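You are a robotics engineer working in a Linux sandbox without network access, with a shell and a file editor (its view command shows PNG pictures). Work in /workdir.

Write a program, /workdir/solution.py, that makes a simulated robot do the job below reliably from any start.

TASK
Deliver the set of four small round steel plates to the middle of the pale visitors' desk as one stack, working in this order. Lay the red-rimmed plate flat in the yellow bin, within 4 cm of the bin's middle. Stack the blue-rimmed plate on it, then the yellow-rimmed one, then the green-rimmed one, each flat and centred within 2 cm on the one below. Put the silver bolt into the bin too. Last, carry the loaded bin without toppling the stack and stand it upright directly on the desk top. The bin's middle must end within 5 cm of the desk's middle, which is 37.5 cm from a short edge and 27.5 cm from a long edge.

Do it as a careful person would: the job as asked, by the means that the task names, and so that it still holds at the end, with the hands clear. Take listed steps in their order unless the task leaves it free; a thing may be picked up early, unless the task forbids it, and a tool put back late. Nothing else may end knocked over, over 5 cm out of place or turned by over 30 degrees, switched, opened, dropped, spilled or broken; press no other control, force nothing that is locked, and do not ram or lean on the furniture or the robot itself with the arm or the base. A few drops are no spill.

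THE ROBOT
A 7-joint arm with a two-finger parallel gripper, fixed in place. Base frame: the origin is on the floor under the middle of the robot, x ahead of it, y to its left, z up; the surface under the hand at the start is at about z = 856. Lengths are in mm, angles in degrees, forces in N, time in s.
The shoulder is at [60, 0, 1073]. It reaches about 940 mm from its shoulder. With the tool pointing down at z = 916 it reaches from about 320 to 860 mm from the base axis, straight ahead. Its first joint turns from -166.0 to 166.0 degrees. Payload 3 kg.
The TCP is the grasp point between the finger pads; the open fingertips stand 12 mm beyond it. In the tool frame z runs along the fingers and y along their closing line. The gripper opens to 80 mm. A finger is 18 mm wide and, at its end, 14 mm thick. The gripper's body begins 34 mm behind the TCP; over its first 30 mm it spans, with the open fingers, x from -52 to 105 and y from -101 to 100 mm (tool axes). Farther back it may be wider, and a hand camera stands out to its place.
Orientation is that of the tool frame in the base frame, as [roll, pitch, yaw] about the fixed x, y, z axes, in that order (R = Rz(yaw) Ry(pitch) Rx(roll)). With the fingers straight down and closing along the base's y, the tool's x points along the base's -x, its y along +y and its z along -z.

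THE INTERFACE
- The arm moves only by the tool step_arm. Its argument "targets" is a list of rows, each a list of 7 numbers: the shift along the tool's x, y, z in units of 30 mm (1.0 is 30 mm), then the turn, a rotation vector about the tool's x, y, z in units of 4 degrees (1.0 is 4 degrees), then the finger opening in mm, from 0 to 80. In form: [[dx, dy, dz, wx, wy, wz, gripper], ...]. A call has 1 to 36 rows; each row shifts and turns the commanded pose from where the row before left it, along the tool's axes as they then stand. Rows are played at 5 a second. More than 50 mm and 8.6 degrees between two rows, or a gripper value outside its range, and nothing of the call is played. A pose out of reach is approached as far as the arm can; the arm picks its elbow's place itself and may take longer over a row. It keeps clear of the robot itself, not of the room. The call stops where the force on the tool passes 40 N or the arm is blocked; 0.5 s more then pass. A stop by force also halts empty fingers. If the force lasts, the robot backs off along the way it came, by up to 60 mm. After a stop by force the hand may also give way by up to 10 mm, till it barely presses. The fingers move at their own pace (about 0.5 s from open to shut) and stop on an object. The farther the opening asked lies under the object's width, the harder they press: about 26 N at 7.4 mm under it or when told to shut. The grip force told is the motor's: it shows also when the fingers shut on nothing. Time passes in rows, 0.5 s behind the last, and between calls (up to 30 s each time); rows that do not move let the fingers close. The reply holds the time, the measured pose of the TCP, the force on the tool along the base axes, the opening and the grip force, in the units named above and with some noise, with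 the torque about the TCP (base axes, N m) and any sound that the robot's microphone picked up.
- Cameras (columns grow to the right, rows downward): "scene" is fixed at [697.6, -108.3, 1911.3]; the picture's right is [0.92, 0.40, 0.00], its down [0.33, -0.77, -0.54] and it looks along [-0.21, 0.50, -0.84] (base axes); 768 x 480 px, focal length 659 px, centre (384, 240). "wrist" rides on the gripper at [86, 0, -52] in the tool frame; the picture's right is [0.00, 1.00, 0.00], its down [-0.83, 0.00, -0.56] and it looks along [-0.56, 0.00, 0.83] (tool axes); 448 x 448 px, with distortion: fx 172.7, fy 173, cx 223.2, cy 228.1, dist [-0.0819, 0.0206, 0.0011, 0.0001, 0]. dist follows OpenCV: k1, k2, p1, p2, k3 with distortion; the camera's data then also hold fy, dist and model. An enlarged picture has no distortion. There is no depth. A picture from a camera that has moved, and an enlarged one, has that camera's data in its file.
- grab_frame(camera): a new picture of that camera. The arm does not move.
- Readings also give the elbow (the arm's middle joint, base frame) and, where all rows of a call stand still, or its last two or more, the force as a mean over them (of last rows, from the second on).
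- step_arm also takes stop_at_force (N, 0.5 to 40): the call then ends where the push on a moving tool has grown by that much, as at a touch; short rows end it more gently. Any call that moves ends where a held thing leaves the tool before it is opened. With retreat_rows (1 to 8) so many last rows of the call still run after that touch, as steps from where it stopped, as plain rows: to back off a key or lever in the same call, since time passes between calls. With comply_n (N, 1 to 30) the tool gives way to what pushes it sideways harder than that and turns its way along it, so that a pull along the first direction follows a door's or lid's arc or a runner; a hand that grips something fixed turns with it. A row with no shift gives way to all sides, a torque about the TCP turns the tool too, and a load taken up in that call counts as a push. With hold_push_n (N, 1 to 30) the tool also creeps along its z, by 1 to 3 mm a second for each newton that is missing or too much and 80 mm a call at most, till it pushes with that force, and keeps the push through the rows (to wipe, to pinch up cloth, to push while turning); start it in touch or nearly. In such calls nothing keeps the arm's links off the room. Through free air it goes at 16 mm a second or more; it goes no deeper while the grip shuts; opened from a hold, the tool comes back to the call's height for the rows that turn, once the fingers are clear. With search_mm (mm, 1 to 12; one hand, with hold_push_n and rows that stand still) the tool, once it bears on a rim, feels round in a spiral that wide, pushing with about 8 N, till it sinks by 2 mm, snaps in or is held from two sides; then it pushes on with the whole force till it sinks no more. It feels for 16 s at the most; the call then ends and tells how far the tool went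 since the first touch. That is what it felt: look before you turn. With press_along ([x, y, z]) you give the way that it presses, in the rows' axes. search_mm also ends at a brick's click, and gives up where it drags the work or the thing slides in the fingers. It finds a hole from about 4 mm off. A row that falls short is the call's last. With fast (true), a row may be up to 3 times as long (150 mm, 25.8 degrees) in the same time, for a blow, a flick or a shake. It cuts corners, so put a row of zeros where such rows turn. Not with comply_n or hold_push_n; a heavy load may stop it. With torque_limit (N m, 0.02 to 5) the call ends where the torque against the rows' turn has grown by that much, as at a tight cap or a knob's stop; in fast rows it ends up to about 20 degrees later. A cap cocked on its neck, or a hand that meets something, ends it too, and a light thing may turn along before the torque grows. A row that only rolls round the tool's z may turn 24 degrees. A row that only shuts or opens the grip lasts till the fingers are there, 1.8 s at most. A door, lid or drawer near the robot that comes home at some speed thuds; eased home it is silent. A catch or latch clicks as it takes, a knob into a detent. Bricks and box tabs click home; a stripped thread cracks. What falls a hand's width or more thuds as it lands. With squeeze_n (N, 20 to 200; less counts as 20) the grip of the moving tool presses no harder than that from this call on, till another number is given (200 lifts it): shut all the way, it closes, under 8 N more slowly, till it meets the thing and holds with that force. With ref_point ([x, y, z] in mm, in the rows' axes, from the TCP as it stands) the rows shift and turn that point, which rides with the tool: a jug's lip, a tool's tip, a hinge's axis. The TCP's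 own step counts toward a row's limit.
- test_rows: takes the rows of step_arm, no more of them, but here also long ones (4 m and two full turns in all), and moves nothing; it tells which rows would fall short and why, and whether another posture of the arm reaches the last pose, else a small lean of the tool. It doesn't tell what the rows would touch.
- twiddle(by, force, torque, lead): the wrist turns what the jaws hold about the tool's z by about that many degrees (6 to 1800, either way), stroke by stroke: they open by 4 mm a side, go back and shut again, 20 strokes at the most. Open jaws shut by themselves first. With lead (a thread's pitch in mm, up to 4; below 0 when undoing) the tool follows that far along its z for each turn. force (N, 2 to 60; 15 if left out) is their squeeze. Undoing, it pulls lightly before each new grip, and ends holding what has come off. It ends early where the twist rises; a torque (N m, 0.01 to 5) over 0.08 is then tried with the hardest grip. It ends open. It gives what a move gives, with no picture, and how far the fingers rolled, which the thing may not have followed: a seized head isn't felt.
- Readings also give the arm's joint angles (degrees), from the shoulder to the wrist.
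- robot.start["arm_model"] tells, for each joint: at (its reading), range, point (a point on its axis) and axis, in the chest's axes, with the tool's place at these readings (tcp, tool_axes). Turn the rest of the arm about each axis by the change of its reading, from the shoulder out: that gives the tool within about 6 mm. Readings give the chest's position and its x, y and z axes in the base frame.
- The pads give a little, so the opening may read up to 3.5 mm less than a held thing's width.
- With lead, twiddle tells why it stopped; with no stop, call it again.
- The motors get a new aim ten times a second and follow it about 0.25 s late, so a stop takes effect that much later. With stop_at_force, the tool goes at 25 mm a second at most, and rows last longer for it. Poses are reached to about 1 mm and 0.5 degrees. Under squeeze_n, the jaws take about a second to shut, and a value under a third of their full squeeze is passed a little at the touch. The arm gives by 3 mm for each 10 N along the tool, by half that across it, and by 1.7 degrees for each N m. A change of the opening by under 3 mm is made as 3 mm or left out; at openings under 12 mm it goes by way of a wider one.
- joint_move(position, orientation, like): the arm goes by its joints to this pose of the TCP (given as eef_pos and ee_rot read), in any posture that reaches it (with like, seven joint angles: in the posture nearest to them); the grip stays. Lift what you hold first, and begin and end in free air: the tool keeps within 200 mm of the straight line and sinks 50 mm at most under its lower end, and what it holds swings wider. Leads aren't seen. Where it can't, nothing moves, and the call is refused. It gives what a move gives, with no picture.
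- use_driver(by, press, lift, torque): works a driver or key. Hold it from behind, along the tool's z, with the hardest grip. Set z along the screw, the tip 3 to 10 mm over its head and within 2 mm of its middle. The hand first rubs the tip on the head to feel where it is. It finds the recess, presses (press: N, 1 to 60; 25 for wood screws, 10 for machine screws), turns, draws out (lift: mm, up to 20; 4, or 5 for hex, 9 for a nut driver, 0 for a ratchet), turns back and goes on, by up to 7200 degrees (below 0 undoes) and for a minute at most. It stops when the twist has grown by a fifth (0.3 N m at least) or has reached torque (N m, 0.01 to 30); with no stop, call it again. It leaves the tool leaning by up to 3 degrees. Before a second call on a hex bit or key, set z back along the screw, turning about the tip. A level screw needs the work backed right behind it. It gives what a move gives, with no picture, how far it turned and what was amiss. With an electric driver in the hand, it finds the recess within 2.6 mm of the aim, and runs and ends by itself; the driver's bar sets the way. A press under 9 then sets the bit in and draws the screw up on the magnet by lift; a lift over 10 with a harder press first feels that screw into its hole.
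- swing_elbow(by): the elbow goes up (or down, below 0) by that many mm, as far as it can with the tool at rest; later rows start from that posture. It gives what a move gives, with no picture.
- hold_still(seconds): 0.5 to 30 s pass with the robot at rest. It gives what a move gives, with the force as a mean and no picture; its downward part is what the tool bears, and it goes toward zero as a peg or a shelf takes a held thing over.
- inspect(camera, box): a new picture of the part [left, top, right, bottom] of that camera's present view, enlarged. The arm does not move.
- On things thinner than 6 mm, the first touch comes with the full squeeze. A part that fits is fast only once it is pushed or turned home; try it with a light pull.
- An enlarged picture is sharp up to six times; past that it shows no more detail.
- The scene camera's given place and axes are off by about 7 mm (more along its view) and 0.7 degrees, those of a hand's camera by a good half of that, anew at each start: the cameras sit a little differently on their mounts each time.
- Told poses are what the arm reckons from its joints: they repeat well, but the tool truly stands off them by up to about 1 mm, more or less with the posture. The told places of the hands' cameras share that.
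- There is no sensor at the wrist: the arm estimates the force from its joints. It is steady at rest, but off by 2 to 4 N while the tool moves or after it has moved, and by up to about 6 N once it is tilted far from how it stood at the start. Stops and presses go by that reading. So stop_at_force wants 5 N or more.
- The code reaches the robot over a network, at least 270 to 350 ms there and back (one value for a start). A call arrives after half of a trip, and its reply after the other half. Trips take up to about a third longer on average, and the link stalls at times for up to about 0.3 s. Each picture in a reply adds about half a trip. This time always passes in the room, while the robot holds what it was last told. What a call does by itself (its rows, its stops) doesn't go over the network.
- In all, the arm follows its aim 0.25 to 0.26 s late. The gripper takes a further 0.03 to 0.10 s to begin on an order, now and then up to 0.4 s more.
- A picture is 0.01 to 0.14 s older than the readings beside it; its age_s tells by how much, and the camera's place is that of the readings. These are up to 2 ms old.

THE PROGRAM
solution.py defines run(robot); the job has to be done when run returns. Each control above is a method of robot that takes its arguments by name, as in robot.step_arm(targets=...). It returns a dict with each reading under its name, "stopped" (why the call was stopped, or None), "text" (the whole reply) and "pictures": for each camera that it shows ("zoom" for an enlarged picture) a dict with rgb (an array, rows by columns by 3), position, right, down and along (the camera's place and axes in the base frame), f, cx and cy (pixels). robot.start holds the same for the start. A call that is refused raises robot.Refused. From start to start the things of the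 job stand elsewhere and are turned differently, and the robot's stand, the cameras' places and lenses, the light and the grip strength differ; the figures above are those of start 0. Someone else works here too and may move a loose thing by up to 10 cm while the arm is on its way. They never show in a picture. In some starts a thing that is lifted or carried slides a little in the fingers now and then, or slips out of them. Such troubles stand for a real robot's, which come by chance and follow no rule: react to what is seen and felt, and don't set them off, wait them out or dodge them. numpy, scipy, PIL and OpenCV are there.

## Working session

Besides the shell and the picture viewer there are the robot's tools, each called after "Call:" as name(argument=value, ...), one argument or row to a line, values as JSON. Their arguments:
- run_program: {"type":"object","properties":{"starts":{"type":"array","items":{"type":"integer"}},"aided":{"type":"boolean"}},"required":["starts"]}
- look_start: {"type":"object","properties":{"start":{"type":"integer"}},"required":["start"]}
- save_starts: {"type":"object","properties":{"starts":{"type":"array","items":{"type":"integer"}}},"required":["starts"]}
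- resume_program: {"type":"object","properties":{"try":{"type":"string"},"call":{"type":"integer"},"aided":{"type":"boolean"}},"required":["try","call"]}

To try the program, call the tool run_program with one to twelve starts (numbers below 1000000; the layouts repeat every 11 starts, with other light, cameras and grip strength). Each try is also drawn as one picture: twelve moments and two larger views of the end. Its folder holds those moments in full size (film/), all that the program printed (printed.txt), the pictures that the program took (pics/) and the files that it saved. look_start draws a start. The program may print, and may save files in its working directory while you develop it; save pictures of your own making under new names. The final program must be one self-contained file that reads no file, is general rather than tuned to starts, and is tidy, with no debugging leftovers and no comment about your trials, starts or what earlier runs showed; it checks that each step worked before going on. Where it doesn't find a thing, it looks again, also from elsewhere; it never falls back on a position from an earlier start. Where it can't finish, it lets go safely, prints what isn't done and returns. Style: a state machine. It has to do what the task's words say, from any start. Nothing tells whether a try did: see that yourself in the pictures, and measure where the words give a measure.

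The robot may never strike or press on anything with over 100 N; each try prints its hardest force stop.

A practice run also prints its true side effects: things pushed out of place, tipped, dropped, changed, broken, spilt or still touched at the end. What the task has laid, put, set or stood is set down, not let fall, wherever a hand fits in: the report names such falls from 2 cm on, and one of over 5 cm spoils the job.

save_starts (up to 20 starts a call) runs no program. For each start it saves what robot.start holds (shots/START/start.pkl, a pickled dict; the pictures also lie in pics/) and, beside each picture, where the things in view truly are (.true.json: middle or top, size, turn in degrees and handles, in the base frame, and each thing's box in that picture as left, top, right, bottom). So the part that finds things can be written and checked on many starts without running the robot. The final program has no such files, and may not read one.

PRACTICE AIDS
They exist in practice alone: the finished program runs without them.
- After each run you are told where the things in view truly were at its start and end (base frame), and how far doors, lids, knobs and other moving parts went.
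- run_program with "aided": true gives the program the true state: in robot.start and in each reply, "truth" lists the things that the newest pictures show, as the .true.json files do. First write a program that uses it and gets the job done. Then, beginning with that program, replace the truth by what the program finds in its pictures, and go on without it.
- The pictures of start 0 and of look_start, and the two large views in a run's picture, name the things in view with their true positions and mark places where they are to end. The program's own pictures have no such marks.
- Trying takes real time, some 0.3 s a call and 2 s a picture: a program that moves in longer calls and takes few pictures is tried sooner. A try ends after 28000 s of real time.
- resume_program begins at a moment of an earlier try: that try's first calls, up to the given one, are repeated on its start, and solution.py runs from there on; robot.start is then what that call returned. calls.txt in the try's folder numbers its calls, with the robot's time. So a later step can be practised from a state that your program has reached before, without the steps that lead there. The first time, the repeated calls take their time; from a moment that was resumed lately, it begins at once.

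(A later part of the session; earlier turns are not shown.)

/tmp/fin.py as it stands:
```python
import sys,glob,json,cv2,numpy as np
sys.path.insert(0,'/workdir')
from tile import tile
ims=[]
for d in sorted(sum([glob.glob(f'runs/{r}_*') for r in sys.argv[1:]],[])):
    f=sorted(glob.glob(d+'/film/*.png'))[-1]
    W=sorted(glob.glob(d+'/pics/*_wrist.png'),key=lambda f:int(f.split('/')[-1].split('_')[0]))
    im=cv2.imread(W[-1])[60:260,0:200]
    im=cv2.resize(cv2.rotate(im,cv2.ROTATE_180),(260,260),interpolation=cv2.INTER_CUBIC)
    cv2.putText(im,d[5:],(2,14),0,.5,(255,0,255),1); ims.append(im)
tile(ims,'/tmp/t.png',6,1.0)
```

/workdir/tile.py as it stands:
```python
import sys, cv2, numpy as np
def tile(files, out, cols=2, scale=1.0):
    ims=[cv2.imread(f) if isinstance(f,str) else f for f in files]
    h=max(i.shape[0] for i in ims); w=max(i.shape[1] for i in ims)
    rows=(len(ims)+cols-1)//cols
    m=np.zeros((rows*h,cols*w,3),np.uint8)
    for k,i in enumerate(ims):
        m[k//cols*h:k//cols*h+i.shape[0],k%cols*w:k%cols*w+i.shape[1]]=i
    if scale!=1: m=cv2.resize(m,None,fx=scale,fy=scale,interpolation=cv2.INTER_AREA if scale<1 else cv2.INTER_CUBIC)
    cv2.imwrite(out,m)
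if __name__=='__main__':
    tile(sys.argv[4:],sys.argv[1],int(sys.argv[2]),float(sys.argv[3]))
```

View /tmp/t1.png

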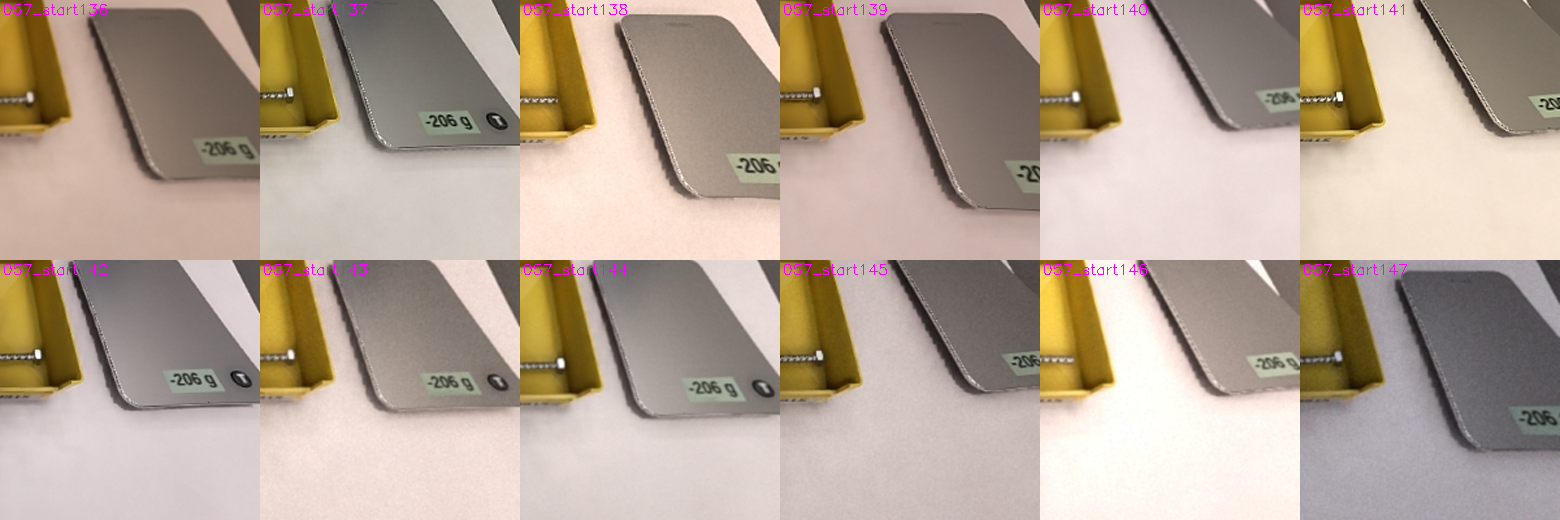

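View /tmp/t.png

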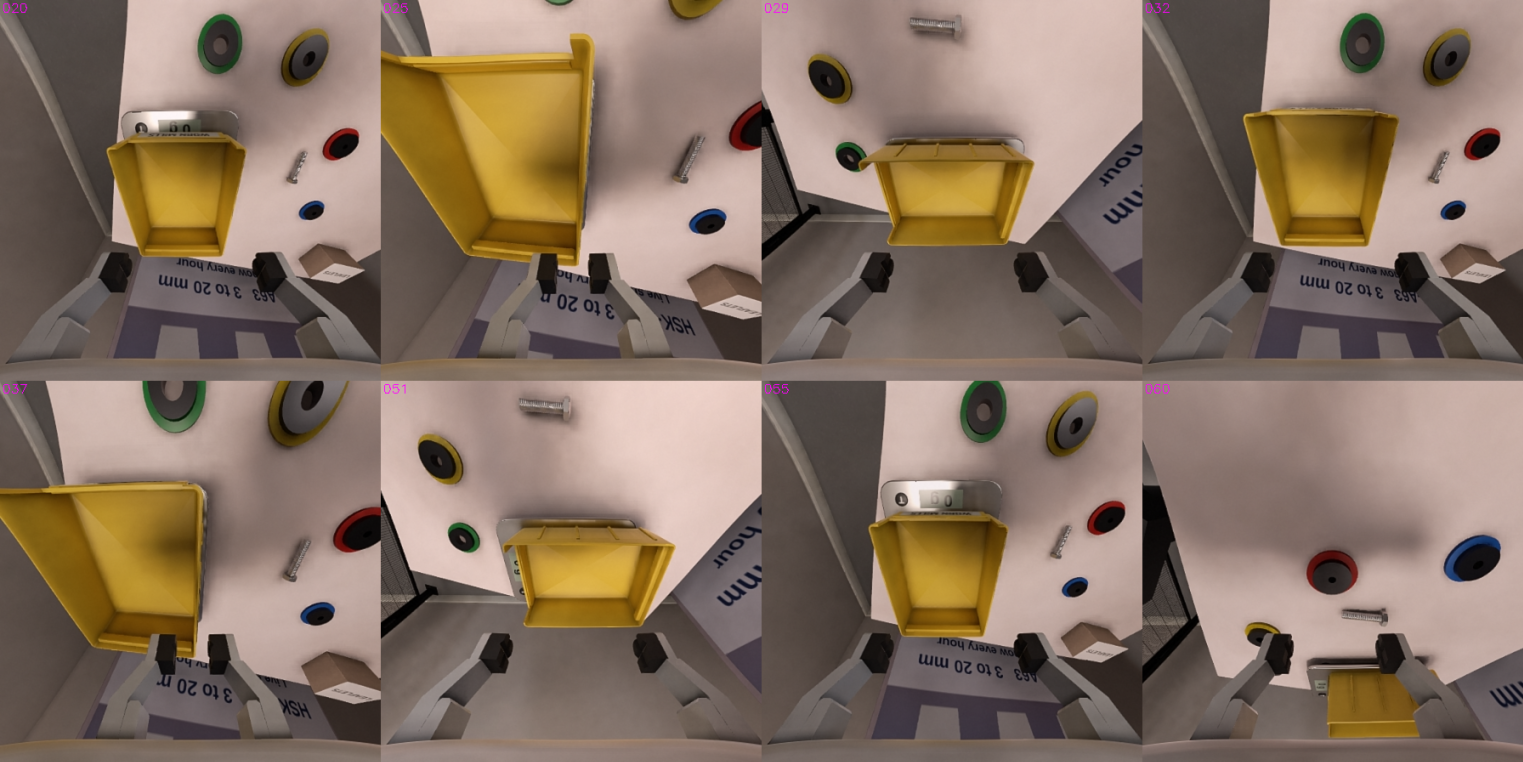

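Call:
run_program(
  starts=[148,149,150,151,152,153,154,155,156,157,158,159],
)

```text
start 148: the program ran to its end; ended at 250 s after 148 calls; force stops 0; side effects: none; picture: runs/058_start148/film.png
truly, at the start (base frame, mm): stop disc middle [404.0, 520.0, 862.0], turned -50.0 degrees; mill bin top [669.0, 269.0, 879.0], turned -45.0 degrees; stop disc middle [427.0, 339.0, 862.0], turned -24.0 degrees; stop disc middle [470.0, 196.0, 862.0], turned 34.0 degrees; stop disc middle [447.0, 30.0, 862.0], turned 128.0 degrees; bolt middle [561.0, 545.0, 865.0], turned -177.0 degrees; worn end mill bin middle [669.0, 269.0, 910.0], turned -45.0 degrees; visitor counter top [501.0, 413.0, 856.0], turned -64.0 degrees; potted plant middle [243.0, 531.0, 933.0], turned -45.0 degrees; bowl of dried flowers middle [286.0, 669.0, 911.0], turned -45.0 degrees
truly, at the end (base frame, mm): stop disc middle [480.0, 411.0, 866.0], turned -61.0 degrees; mill bin top [507.0, 415.0, 860.0], turned -45.0 degrees; stop disc middle [481.0, 411.0, 878.0], turned -23.0 degrees; stop disc middle [482.0, 410.0, 890.0], turned 14.0 degrees; stop disc middle [483.0, 410.0, 902.0], turned 128.0 degrees; bolt middle [494.0, 351.0, 869.0], turned 134.0 degrees; worn end mill bin middle [507.0, 415.0, 891.0], turned -45.0 degrees; visitor counter top [501.0, 413.0, 856.0], turned -64.0 degrees; potted plant middle [243.0, 531.0, 933.0], turned -45.0 degrees; bench scale middle [656.0, 256.0, 865.0], turned -45.0 degrees; bench scale tare button middle [634.0, 156.0, 875.0], slid to -0.0 (shut 0.0, open 2.0); leaflet box middle [540.0, 674.0, 886.0], turned -64.0 degrees; bowl of dried flowers middle [286.0, 669.0, 911.0], turned -45.0 degrees
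truly, parts that move: bench scale tare button slides from 0 (shut) to 2 (open) mm: 0.2 at the start, -0 to 0.2 on the way, -0 at the end
Done: the loaded bin stands at the desk's middle.

start 149: the program ran to its end; ended at 342 s after 202 calls; force stops 0; side effects: none; picture: runs/058_start149/film.png
truly, at the start (base frame, mm): stop disc middle [270.0, 317.0, 862.0], turned -131.0 degrees; mill bin top [631.0, 256.0, 879.0], turned -45.0 degrees; stop disc middle [404.0, 612.0, 862.0], turned -63.0 degrees; stop disc middle [423.0, 91.0, 862.0], turned -69.0 degrees; stop disc middle [387.0, 289.0, 862.0], turned -44.0 degrees; bolt middle [692.0, 531.0, 865.0], turned -115.0 degrees; worn end mill bin middle [631.0, 257.0, 910.0], turned -45.0 degrees; visitor counter top [466.0, 448.0, 856.0], turned -64.0 degrees; bench scale tare button middle [596.0, 144.0, 875.0], slid to 0.2 (shut 0.0, open 2.0); bench scale middle [618.0, 243.0, 865.0], turned -45.0 degrees; potted plant middle [204.0, 518.0, 933.0], turned -45.0 degrees
truly, at the end (base frame, mm): stop disc middle [444.0, 445.0, 866.0], turned -135.0 degrees; mill bin top [471.0, 449.0, 860.0], turned -45.0 degrees; stop disc middle [444.0, 446.0, 878.0], turned -112.0 degrees; stop disc middle [444.0, 446.0, 890.0], turned -67.0 degrees; stop disc middle [444.0, 446.0, 902.0], turned -44.0 degrees; bolt middle [456.0, 385.0, 869.0], turned -46.0 degrees; worn end mill bin middle [471.0, 449.0, 891.0], turned -45.0 degrees; visitor counter top [466.0, 448.0, 856.0], turned -64.0 degrees; potted plant middle [204.0, 518.0, 933.0], turned -45.0 degrees; bench scale middle [618.0, 243.0, 865.0], turned -45.0 degrees; bowl of dried flowers middle [248.0, 656.0, 911.0],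 turned -45.0 degrees; leaflet box middle [504.0, 709.0, 886.0], turned -64.0 degrees; bench scale tare button middle [596.0, 144.0, 875.0], slid to -0.0 (shut 0.0, open 2.0)
truly, parts that move: bench scale tare button slides from 0 (shut) to 2 (open) mm: 0.2 at the start, -0 to 0.2 on the way, -0 at the end
carry (red): stopped in row 6: the held thing left the tool; the commanded pose is now the measured one
Done: the loaded bin stands at the desk's middle.

start 150: the program ran to its end; ended at 262 s after 146 calls; force stops 0; side effects: none; picture: runs/058_start150/film.png
truly, at the start (base frame, mm): stop disc middle [411.0, 418.0, 862.0], turned 141.0 degrees; mill bin top [659.0, 284.0, 879.0], turned -45.0 degrees; stop disc middle [501.0, 534.0, 862.0], turned 56.0 degrees; stop disc middle [414.0, 266.0, 862.0], turned 27.0 degrees; stop disc middle [484.0, 181.0, 862.0], turned -127.0 degrees; bolt middle [484.0, 403.0, 865.0], turned -141.0 degrees; worn end mill bin middle [659.0, 285.0, 910.0], turned -45.0 degrees; visitor counter top [501.0, 484.0, 856.0], turned -64.0 degrees; bench scale middle [646.0, 272.0, 865.0], turned -45.0 degrees; bench scale tare button middle [624.0, 172.0, 875.0], slid to 0.2 (shut 0.0, open 2.0); potted plant middle [233.0, 547.0, 933.0], turned -45.0 degrees
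truly, at the end (base frame, mm): stop disc middle [477.0, 481.0, 866.0], turned 141.0 degrees; mill bin top [505.0, 486.0, 860.0], turned -45.0 degrees; stop disc middle [477.0, 481.0, 878.0], turned 57.0 degrees; stop disc middle [478.0, 481.0, 890.0], turned 22.0 degrees; stop disc middle [477.0, 481.0, 902.0], turned -168.0 degrees; bolt middle [486.0, 424.0, 869.0], turned 133.0 degrees; worn end mill bin middle [505.0, 486.0, 891.0], turned -45.0 degrees; visitor counter top [501.0, 484.0, 856.0], turned -64.0 degrees; potted plant middle [233.0, 547.0, 933.0], turned -45.0 degrees; bowl of dried flowers middle [276.0, 684.0, 911.0], turned -45.0 degrees; bench scale middle [646.0, 272.0, 865.0], turned -45.0 degrees; leaflet box middle [540.0, 745.0, 886.0], turned -64.0 degrees; bench scale tare button middle [624.0, 172.0, 875.0], slid to -0.0 (shut 0.0, open 2.0)
truly, parts that move: bench scale tare button slides from 0 (shut) to 2 (open) mm: 0.2 at the start, -0 to 0.2 on the way, -0 at the end
Done: the loaded bin stands at the desk's middle.

start 151: the program ran to its end; ended at 314 s after 188 calls; force stops 0; side effects: none; picture: runs/058_start151/film.png
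truly, at the start (base frame, mm): stop disc middle [515.0, 320.0, 862.0], turned -85.0 degrees; mill bin top [756.0, 253.0, 879.0], turned -45.0 degrees; stop disc middle [611.0, 561.0, 862.0], turned -145.0 degrees; stop disc middle [401.0, 248.0, 862.0], turned -24.0 degrees; stop disc middle [580.0, 172.0, 862.0], turned -78.0 degrees; bolt middle [707.0, 567.0, 865.0], turned 153.0 degrees; worn end mill bin middle [756.0, 253.0, 910.0], turned -45.0 degrees; visitor counter top [536.0, 448.0, 856.0], turned -64.0 degrees
truly, at the end (base frame, mm): stop disc middle [512.0, 450.0, 866.0], turned -93.0 degrees; mill bin top [541.0, 451.0, 860.0], turned -55.0 degrees; stop disc middle [513.0, 450.0, 878.0], turned -157.0 degrees; stop disc middle [513.0, 449.0, 890.0], turned -33.0 degrees; stop disc middle [513.0, 449.0, 902.0], turned -123.0 degrees; bolt middle [515.0, 390.0, 869.0], turned 124.0 degrees; worn end mill bin middle [541.0, 451.0, 891.0], turned -55.0 degrees; visitor counter top [536.0, 448.0, 856.0], turned -64.0 degrees; potted plant middle [329.0, 516.0, 933.0], turned -45.0 degrees; bowl of dried flowers middle [372.0, 653.0, 911.0], turned -45.0 degrees; leaflet box middle [575.0, 710.0, 886.0], turned -64.0 degrees; bench scale middle [743.0, 240.0, 865.0], turned -45.0 degrees; bench scale tare button middle [721.0, 140.0, 875.0], slid to -0.0 (shut 0.0, open 2.0)
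truly, parts that move: bench scale tare button slides from 0 (shut) to 2 (open) mm: 0.2 at the start, -0 to 0.2 on the way, -0 at the end
Done: the loaded bin stands at the desk's middle.

start 152: the program ran to its end; ended at 252 s after 147 calls; force stops 0; side effects: none; picture: runs/058_start152/film.png
truly, at the start (base frame, mm): stop disc middle [582.0, 564.0, 862.0], turned -107.0 degrees; mill bin top [728.0, 352.0, 879.0], turned -45.0 degrees; stop disc middle [436.0, 518.0, 862.0], turned 132.0 degrees; stop disc middle [420.0, 222.0, 862.0], turned -63.0 degrees; stop disc middle [396.0, 338.0, 862.0], turned 72.0 degrees; bolt middle [514.0, 616.0, 865.0], turned 105.0 degrees; worn end mill bin middle [728.0, 352.0, 910.0], turned -45.0 degrees; visitor counter top [501.0, 554.0, 856.0], turned -64.0 degrees; bench scale tare button middle [693.0, 239.0, 875.0], slid to 0.2 (shut 0.0, open 2.0)
truly, at the end (base frame, mm): stop disc middle [478.0, 554.0, 866.0], turned -118.0 degrees; stop disc middle [478.0, 553.0, 878.0], turned 87.0 degrees; stop disc middle [477.0, 554.0, 890.0], turned -74.0 degrees; stop disc middle [478.0, 553.0, 902.0], turned 61.0 degrees; bolt middle [484.0, 494.0, 869.0], turned 128.0 degrees; worn end mill bin middle [506.0, 556.0, 891.0], turned -51.0 degrees; potted plant middle [301.0, 614.0, 933.0], turned -45.0 degrees; bowl of dried flowers middle [344.0, 752.0, 911.0], turned -45.0 degrees; leaflet box middle [540.0, 815.0, 886.0], turned -64.0 degrees; bench scale middle [715.0, 339.0, 865.0], turned -45.0 degrees
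truly, parts that move: bench scale tare button slides from 0 (shut) to 2 (open) mm: 0.2 at the start, -0 to 0.2 on the way, -0 at the end
Done: the loaded bin stands at the desk's middle.

start 153: the program ran to its end; ended at 287 s after 166 calls; force stops 0; side effects: none; picture: runs/058_start153/film.png
truly, at the start (base frame, mm): stop disc middle [356.0, 632.0, 862.0], turned 59.0 degrees; mill bin top [672.0, 337.0, 879.0], turned -45.0 degrees; stop disc middle [479.0, 391.0, 862.0], turned -97.0 degrees; stop disc middle [407.0, 175.0, 862.0], turned 128.0 degrees; stop disc middle [509.0, 198.0, 862.0], turned -51.0 degrees; bolt middle [417.0, 525.0, 865.0], turned 79.0 degrees; worn end mill bin middle [672.0, 337.0, 910.0], turned -45.0 degrees; visitor counter top [501.0, 484.0, 856.0], turned -64.0 degrees
truly, at the end (base frame, mm): stop disc middle [479.0, 483.0, 866.0], turned 60.0 degrees; mill bin top [507.0, 487.0, 860.0], turned -44.0 degrees; stop disc middle [479.0, 483.0, 878.0], turned -97.0 degrees; stop disc middle [479.0, 481.0, 890.0], turned 128.0 degrees; stop disc middle [479.0, 481.0, 902.0], turned -52.0 degrees; bolt middle [490.0, 421.0, 869.0], turned 135.0 degrees; worn end mill bin middle [507.0, 487.0, 891.0], turned -44.0 degrees; potted plant middle [244.0, 600.0, 933.0], turned -45.0 degrees; bench scale middle [659.0, 324.0, 865.0], turned -45.0 degrees; bench scale tare button middle [637.0, 224.0, 875.0], slid to -0.0 (shut 0.0, open 2.0); leaflet box middle [540.0, 745.0, 886.0], turned -64.0 degrees; bowl of dried flowers middle [288.0, 737.0, 911.0], turned -45.0 degrees
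truly, parts that move: bench scale tare button slides from 0 (shut) to 2 (open) mm: 0.2 at the start, -0 to 0.2 on the way, -0 at the end
Done: the loaded bin stands at the desk's middle.

start 154: the program ran to its end; ended at 250 s after 146 calls; force stops 0; side effects: none; picture: runs/058_start154/film.png
truly, at the start (base frame, mm): stop disc middle [349.0, 530.0, 862.0], turned -151.0 degrees; mill bin top [709.0, 371.0, 879.0], turned -45.0 degrees; stop disc middle [515.0, 582.0, 862.0], turned -4.0 degrees; stop disc middle [413.0, 246.0, 862.0], turned -5.0 degrees; stop disc middle [496.0, 282.0, 862.0], turned 147.0 degrees; bolt middle [431.0, 438.0, 865.0], turned 142.0 degrees; worn end mill bin middle [709.0, 371.0, 910.0], turned -45.0 degrees; visitor counter top [537.0, 519.0, 856.0], turned -64.0 degrees; potted plant middle [282.0, 633.0, 933.0], turned -45.0 degrees; bowl of dried flowers middle [325.0, 771.0, 911.0], turned -45.0 degrees
truly, at the end (base frame, mm): stop disc middle [511.0, 519.0, 866.0], turned 68.0 degrees; mill bin top [540.0, 522.0, 860.0], turned -44.0 degrees; stop disc middle [511.0, 521.0, 878.0], turned -5.0 degrees; stop disc middle [513.0, 522.0, 890.0], turned -5.0 degrees; stop disc middle [513.0, 523.0, 902.0], turned 148.0 degrees; bolt middle [523.0, 462.0, 869.0], turned 135.0 degrees; worn end mill bin middle [540.0, 522.0, 891.0], turned -44.0 degrees; visitor counter top [537.0, 519.0, 856.0], turned -64.0 degrees; potted plant middle [282.0, 633.0, 933.0], turned -45.0 degrees; bench scale middle [696.0, 358.0, 865.0], turned -45.0 degrees; leaflet box middle [575.0, 780.0, 886.0], turned -64.0 degrees; bench scale tare button middle [674.0, 258.0, 875.0], slid to -0.0 (shut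 0.0, open 2.0); bowl of dried flowers middle [325.0, 771.0, 911.0], turned -45.0 degrees
truly, parts that move: bench scale tare button slides from 0 (shut) to 2 (open) mm: 0.2 at the start, -0 to 0.2 on the way, -0 at the end
Done: the loaded bin stands at the desk's middle.

start 155: the program ran to its end; ended at 301 s after 172 calls; force stops 0; side effects: none; picture: runs/058_start155/film.png
truly, at the start (base frame, mm): stop disc middle [292.0, 520.0, 862.0], turned 52.0 degrees; mill bin top [668.0, 340.0, 879.0], turned -45.0 degrees; stop disc middle [553.0, 414.0, 862.0], turned 119.0 degrees; stop disc middle [371.0, 226.0, 862.0], turned -158.0 degrees; stop disc middle [453.0, 97.0, 862.0], turned 23.0 degrees; bolt middle [693.0, 614.0, 865.0], turned -90.0 degrees; worn end mill bin middle [669.0, 340.0, 910.0], turned -45.0 degrees; visitor counter top [501.0, 484.0, 856.0], turned -64.0 degrees; potted plant middle [241.0, 603.0, 933.0], turned -45.0 degrees; bowl of dried flowers middle [285.0, 740.0, 911.0], turned -45.0 degrees
truly, at the end (base frame, mm): stop disc middle [477.0, 481.0, 866.0], turned 10.0 degrees; mill bin top [506.0, 487.0, 860.0], turned -44.0 degrees; stop disc middle [476.0, 482.0, 878.0], turned 119.0 degrees; stop disc middle [475.0, 481.0, 890.0], turned -158.0 degrees; stop disc middle [475.0, 481.0, 902.0], turned 23.0 degrees; bolt middle [486.0, 422.0, 869.0], turned 134.0 degrees; worn end mill bin middle [506.0, 487.0, 891.0], turned -44.0 degrees; visitor counter top [501.0, 484.0, 856.0], turned -64.0 degrees; potted plant middle [241.0, 603.0, 933.0], turned -45.0 degrees; bench scale middle [655.0, 327.0, 865.0], turned -45.0 degrees; bench scale tare button middle [633.0, 228.0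, 875.0], slid to -0.0 (shut 0.0, open 2.0); leaflet box middle [540.0, 745.0, 886.0], turned -64.0 degrees; bowl of dried flowers middle [285.0, 740.0, 911.0], turned -45.0 degrees
truly, parts that move: bench scale tare button slides from 0 (shut) to 2 (open) mm: 0.2 at the start, -0 to 0.2 on the way, -0 at the end
Done: the loaded bin stands at the desk's middle.

start 156: the program ran to its end; ended at 281 s after 169 calls; force stops 0; side effects: none; picture: runs/058_start156/film.png
truly, at the start (base frame, mm): stop disc middle [584.0, 437.0, 862.0], turned -76.0 degrees; mill bin top [723.0, 285.0, 879.0], turned -45.0 degrees; stop disc middle [501.0, 321.0, 862.0], turned -58.0 degrees; stop disc middle [436.0, 175.0, 862.0], turned -40.0 degrees; stop disc middle [402.0, 262.0, 862.0], turned 9.0 degrees; bolt middle [657.0, 529.0, 865.0], turned 106.0 degrees; worn end mill bin middle [724.0, 286.0, 910.0], turned -45.0 degrees; visitor counter top [501.0, 484.0, 856.0], turned -64.0 degrees; potted plant middle [296.0, 548.0, 933.0], turned -45.0 degrees
truly, at the end (base frame, mm): stop disc middle [476.0, 485.0, 866.0], turned -72.0 degrees; mill bin top [505.0, 488.0, 860.0], turned -50.0 degrees; stop disc middle [476.0, 487.0, 878.0], turned -63.0 degrees; stop disc middle [476.0, 486.0, 890.0], turned -47.0 degrees; stop disc middle [476.0, 486.0, 902.0], turned 3.0 degrees; bolt middle [482.0, 429.0, 869.0], turned 129.0 degrees; worn end mill bin middle [505.0, 488.0, 891.0], turned -50.0 degrees; visitor counter top [501.0, 484.0, 856.0], turned -64.0 degrees; potted plant middle [296.0, 548.0, 933.0], turned -45.0 degrees; bowl of dried flowers middle [340.0, 685.0, 911.0], turned -45.0 degrees; leaflet box middle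 [540.0, 745.0, 886.0], turned -64.0 degrees; bench scale middle [710.0, 273.0, 865.0], turned -45.0 degrees; bench scale tare button middle [689.0, 173.0, 875.0], slid to -0.0 (shut 0.0, open 2.0)
truly, parts that move: bench scale tare button slides from 0 (shut) to 2 (open) mm: 0.2 at the start, -0 to 0.2 on the way, -0 at the end
Done: the loaded bin stands at the desk's middle.

start 157: the program ran to its end; ended at 334 s after 190 calls; force stops 0; side effects: none; picture: runs/058_start157/film.png
truly, at the start (base frame, mm): stop disc middle [391.0, 353.0, 862.0], turned -22.0 degrees; mill bin top [750.0, 329.0, 879.0], turned -45.0 degrees; stop disc middle [481.0, 589.0, 862.0], turned 117.0 degrees; stop disc middle [498.0, 420.0, 862.0], turned -17.0 degrees; stop disc middle [464.0, 173.0, 862.0], turned -36.0 degrees; bolt middle [605.0, 419.0, 865.0], turned -131.0 degrees; worn end mill bin middle [750.0, 329.0, 910.0], turned -45.0 degrees; visitor counter top [536.0, 519.0, 856.0], turned -64.0 degrees; potted plant middle [323.0, 592.0, 933.0], turned -45.0 degrees; bowl of dried flowers middle [367.0, 729.0, 911.0], turned -45.0 degrees
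truly, at the end (base frame, mm): stop disc middle [511.0, 521.0, 866.0], turned -27.0 degrees; mill bin top [539.0, 523.0, 860.0], turned -50.0 degrees; stop disc middle [513.0, 521.0, 878.0], turned 109.0 degrees; stop disc middle [513.0, 523.0, 890.0], turned -27.0 degrees; stop disc middle [513.0, 524.0, 902.0], turned -40.0 degrees; bolt middle [516.0, 463.0, 869.0], turned -51.0 degrees; worn end mill bin middle [539.0, 523.0, 891.0], turned -50.0 degrees; potted plant middle [323.0, 592.0, 933.0], turned -45.0 degrees; bowl of dried flowers middle [367.0, 729.0, 911.0], turned -45.0 degrees; leaflet box middle [575.0, 780.0, 886.0], turned -64.0 degrees; bench scale middle [737.0, 316.0, 865.0], turned -45.0 degrees; bench scale tare button middle [715.0, 217.0, 875.0], slid to -0.0 (shut 0.0, open 2.0)
truly, parts that move: bench scale tare button slides from 0 (shut) to 2 (open) mm: 0.2 at the start, -0 to 0.2 on the way, -0 at the end
grip (bolt): the fingers are 0 mm apart
Done: the loaded bin stands at the desk's middle.

start 158: the program ran to its end; ended at 432 s after 241 calls; force stops 0; side effects: none; picture: runs/058_start158/film.png
truly, at the start (base frame, mm): stop disc middle [535.0, 456.0, 862.0], turned -110.0 degrees; mill bin top [669.0, 294.0, 879.0], turned -45.0 degrees; stop disc middle [470.0, 333.0, 862.0], turned 100.0 degrees; stop disc middle [351.0, 348.0, 862.0], turned 3.0 degrees; stop disc middle [470.0, 172.0, 862.0], turned -94.0 degrees; bolt middle [684.0, 489.0, 865.0], turned 77.0 degrees; worn end mill bin middle [669.0, 295.0, 910.0], turned -45.0 degrees; visitor counter top [501.0, 484.0, 856.0], turned -64.0 degrees; bench scale tare button middle [634.0, 182.0, 875.0], slid to 0.2 (shut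 0.0, open 2.0); bench scale middle [656.0, 281.0, 865.0], turned -45.0 degrees
truly, at the end (base frame, mm): stop disc middle [477.0, 482.0, 866.0], turned -112.0 degrees; mill bin top [505.0, 486.0, 860.0], turned -45.0 degrees; stop disc middle [477.0, 482.0, 878.0], turned 100.0 degrees; stop disc middle [478.0, 482.0, 890.0], turned 3.0 degrees; stop disc middle [478.0, 482.0, 902.0], turned -94.0 degrees; bolt middle [487.0, 424.0, 866.0], turned 139.0 degrees; worn end mill bin middle [505.0, 486.0, 891.0], turned -45.0 degrees; visitor counter top [501.0, 484.0, 856.0], turned -64.0 degrees; potted plant middle [242.0, 556.0, 933.0], turned -45.0 degrees; bowl of dried flowers middle [286.0, 694.0, 911.0], turned -45.0 degrees; bench scale middle [656.0, 281.0, 865.0], turned -45.0 degrees; leaflet box middle [540.0, 745.0, 886.0], turned -64.0 degrees; bench scale tare button middle [634.0, 182.0, 875.0], slid to -0.0 (shut 0.0, open 2.0)
truly, parts that move: bench scale tare button slides from 0 (shut) to 2 (open) mm: 0.2 at the start, -0 to 0.2 on the way, -0 at the end
carry (bolt): stopped in row 12: the held thing left the tool; the commanded pose is now the measured one
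carry (bolt): stopped in row 8: the held thing left the tool; the commanded pose is now the measured one
Done: the loaded bin stands at the desk's middle.

start 159: the program ran to its end; ended at 261 s after 148 calls; force stops 0; side effects: none; picture: runs/058_start159/film.png
truly, at the start (base frame, mm): stop disc middle [404.0, 520.0, 862.0], turned -50.0 degrees; mill bin top [669.0, 269.0, 879.0], turned -45.0 degrees; stop disc middle [427.0, 339.0, 862.0], turned -24.0 degrees; stop disc middle [470.0, 196.0, 862.0], turned 34.0 degrees; stop disc middle [447.0, 30.0, 862.0], turned 128.0 degrees; bolt middle [561.0, 545.0, 865.0], turned -177.0 degrees; worn end mill bin middle [669.0, 269.0, 910.0], turned -45.0 degrees; visitor counter top [501.0, 413.0, 856.0], turned -64.0 degrees; potted plant middle [243.0, 531.0, 933.0], turned -45.0 degrees; bowl of dried flowers middle [286.0, 669.0, 911.0], turned -45.0 degrees
truly, at the end (base frame, mm): stop disc middle [479.0, 410.0, 866.0], turned -69.0 degrees; mill bin top [507.0, 416.0, 860.0], turned -45.0 degrees; stop disc middle [478.0, 409.0, 878.0], turned -23.0 degrees; stop disc middle [478.0, 407.0, 890.0], turned 13.0 degrees; stop disc middle [478.0, 406.0, 902.0], turned 128.0 degrees; bolt middle [488.0, 348.0, 869.0], turned 134.0 degrees; worn end mill bin middle [507.0, 416.0, 891.0], turned -45.0 degrees; potted plant middle [243.0, 531.0, 933.0], turned -45.0 degrees; bench scale middle [656.0, 256.0, 865.0], turned -45.0 degrees; bench scale tare button middle [634.0, 156.0, 875.0], slid to -0.0 (shut 0.0, open 2.0); leaflet box middle [540.0, 674.0, 886.0], turned -64.0 degrees; bowl of dried flowers middle [286.0, 669.0, 911.0], turned -45.0 degrees
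truly, parts that move: bench scale tare button slides from 0 (shut) to 2 (open) mm: 0.2 at the start, -0 to 0.2 on the way, -0 at the end
Done: the loaded bin stands at the desk's middle.
```

```bash
cd /workdir && cp solution.py final_v4.py && cmp solution.py runs/058_start159/solution.py && cmp solution.py runs/057_start136/solution.py && echo same; python3 /tmp/fin.py 058 && cp /tmp/t.png /tmp/t1.png; cat runs/05[78]_*/printed.txt | cut -d: -f1 | sort | uniq -c; grep -l "left the tool" runs/05[78]_*/printed.txt; python3 - <<'E'
import sys,glob,cv2
sys.path.insert(0,'/workdir')
from tile import tile
ims=[]
for d in sorted(glob.glob('runs/05[78]_*')):
    Z=sorted(glob.glob(d+'/pics/*_zoom.png'),key=lambda f:int(f.split('/')[-1].split('_')[0]))
    im=cv2.resize(cv2.imread(Z[-2]),(230,230),interpolation=cv2.INTER_AREA); cv2.putText(im,d[14:],(2,14),0,.5,(255,0,255),1); ims.append(im)
tile(ims,'/tmp/t.png',8,1.0)
E
```

```text
same
     24 Done
      5 carry (bolt)
      1 carry (green)
      1 carry (red)
      1 carry (yellow)
      1 grip (bolt)
runs/057_start144/printed.txt
runs/057_start145/printed.txt
runs/058_start149/printed.txt
runs/058_start158/printed.txt
```

View /tmp/t1.png

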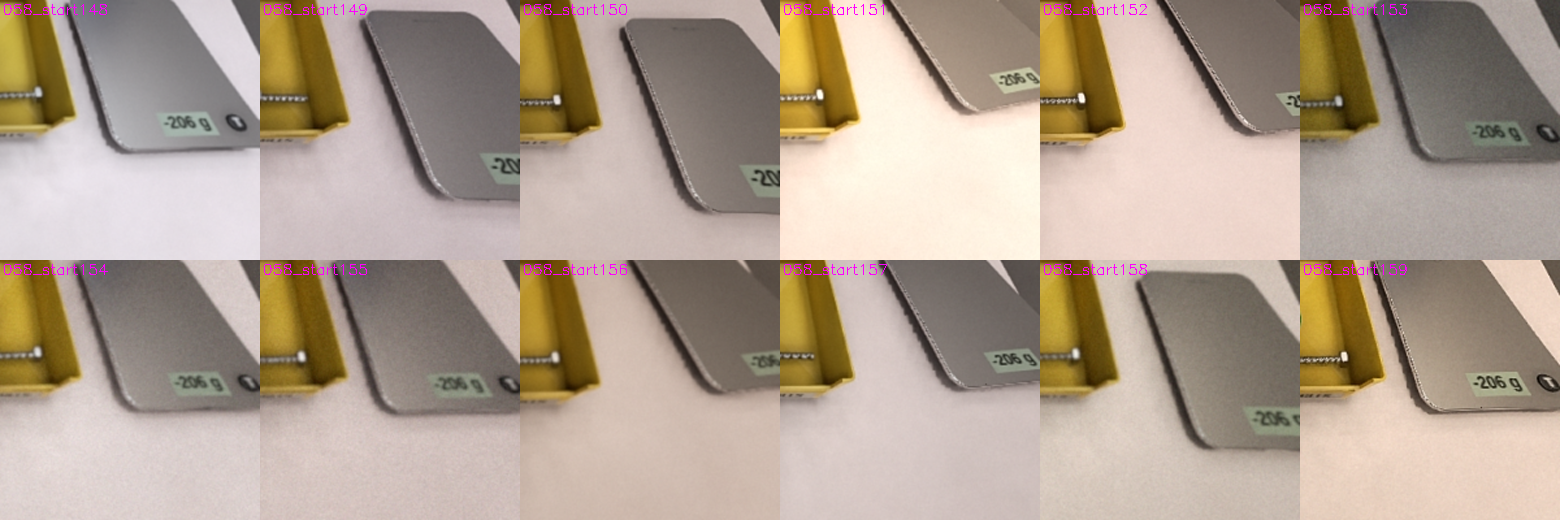

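View /tmp/t.png

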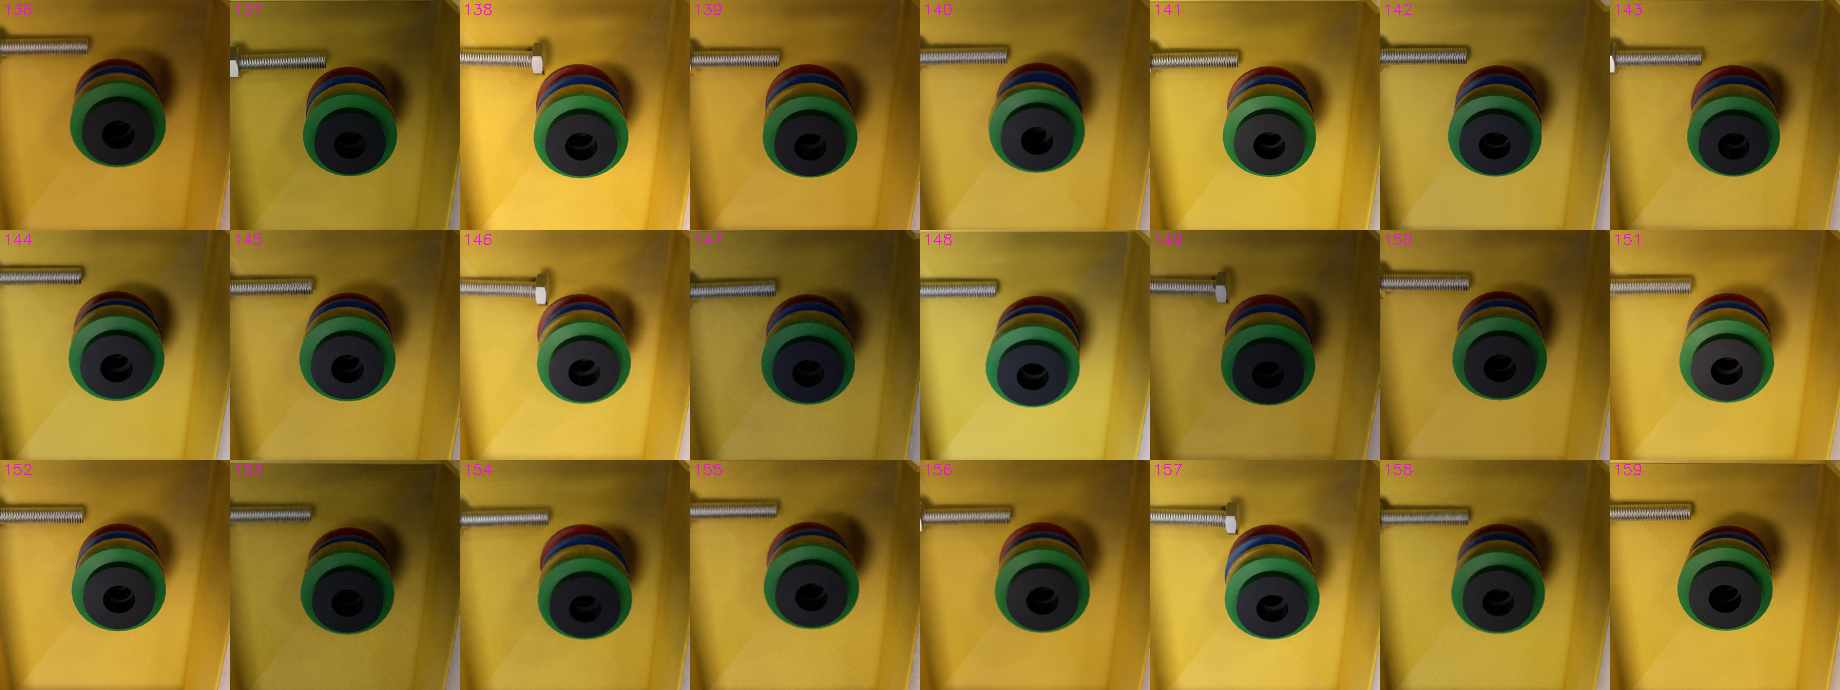

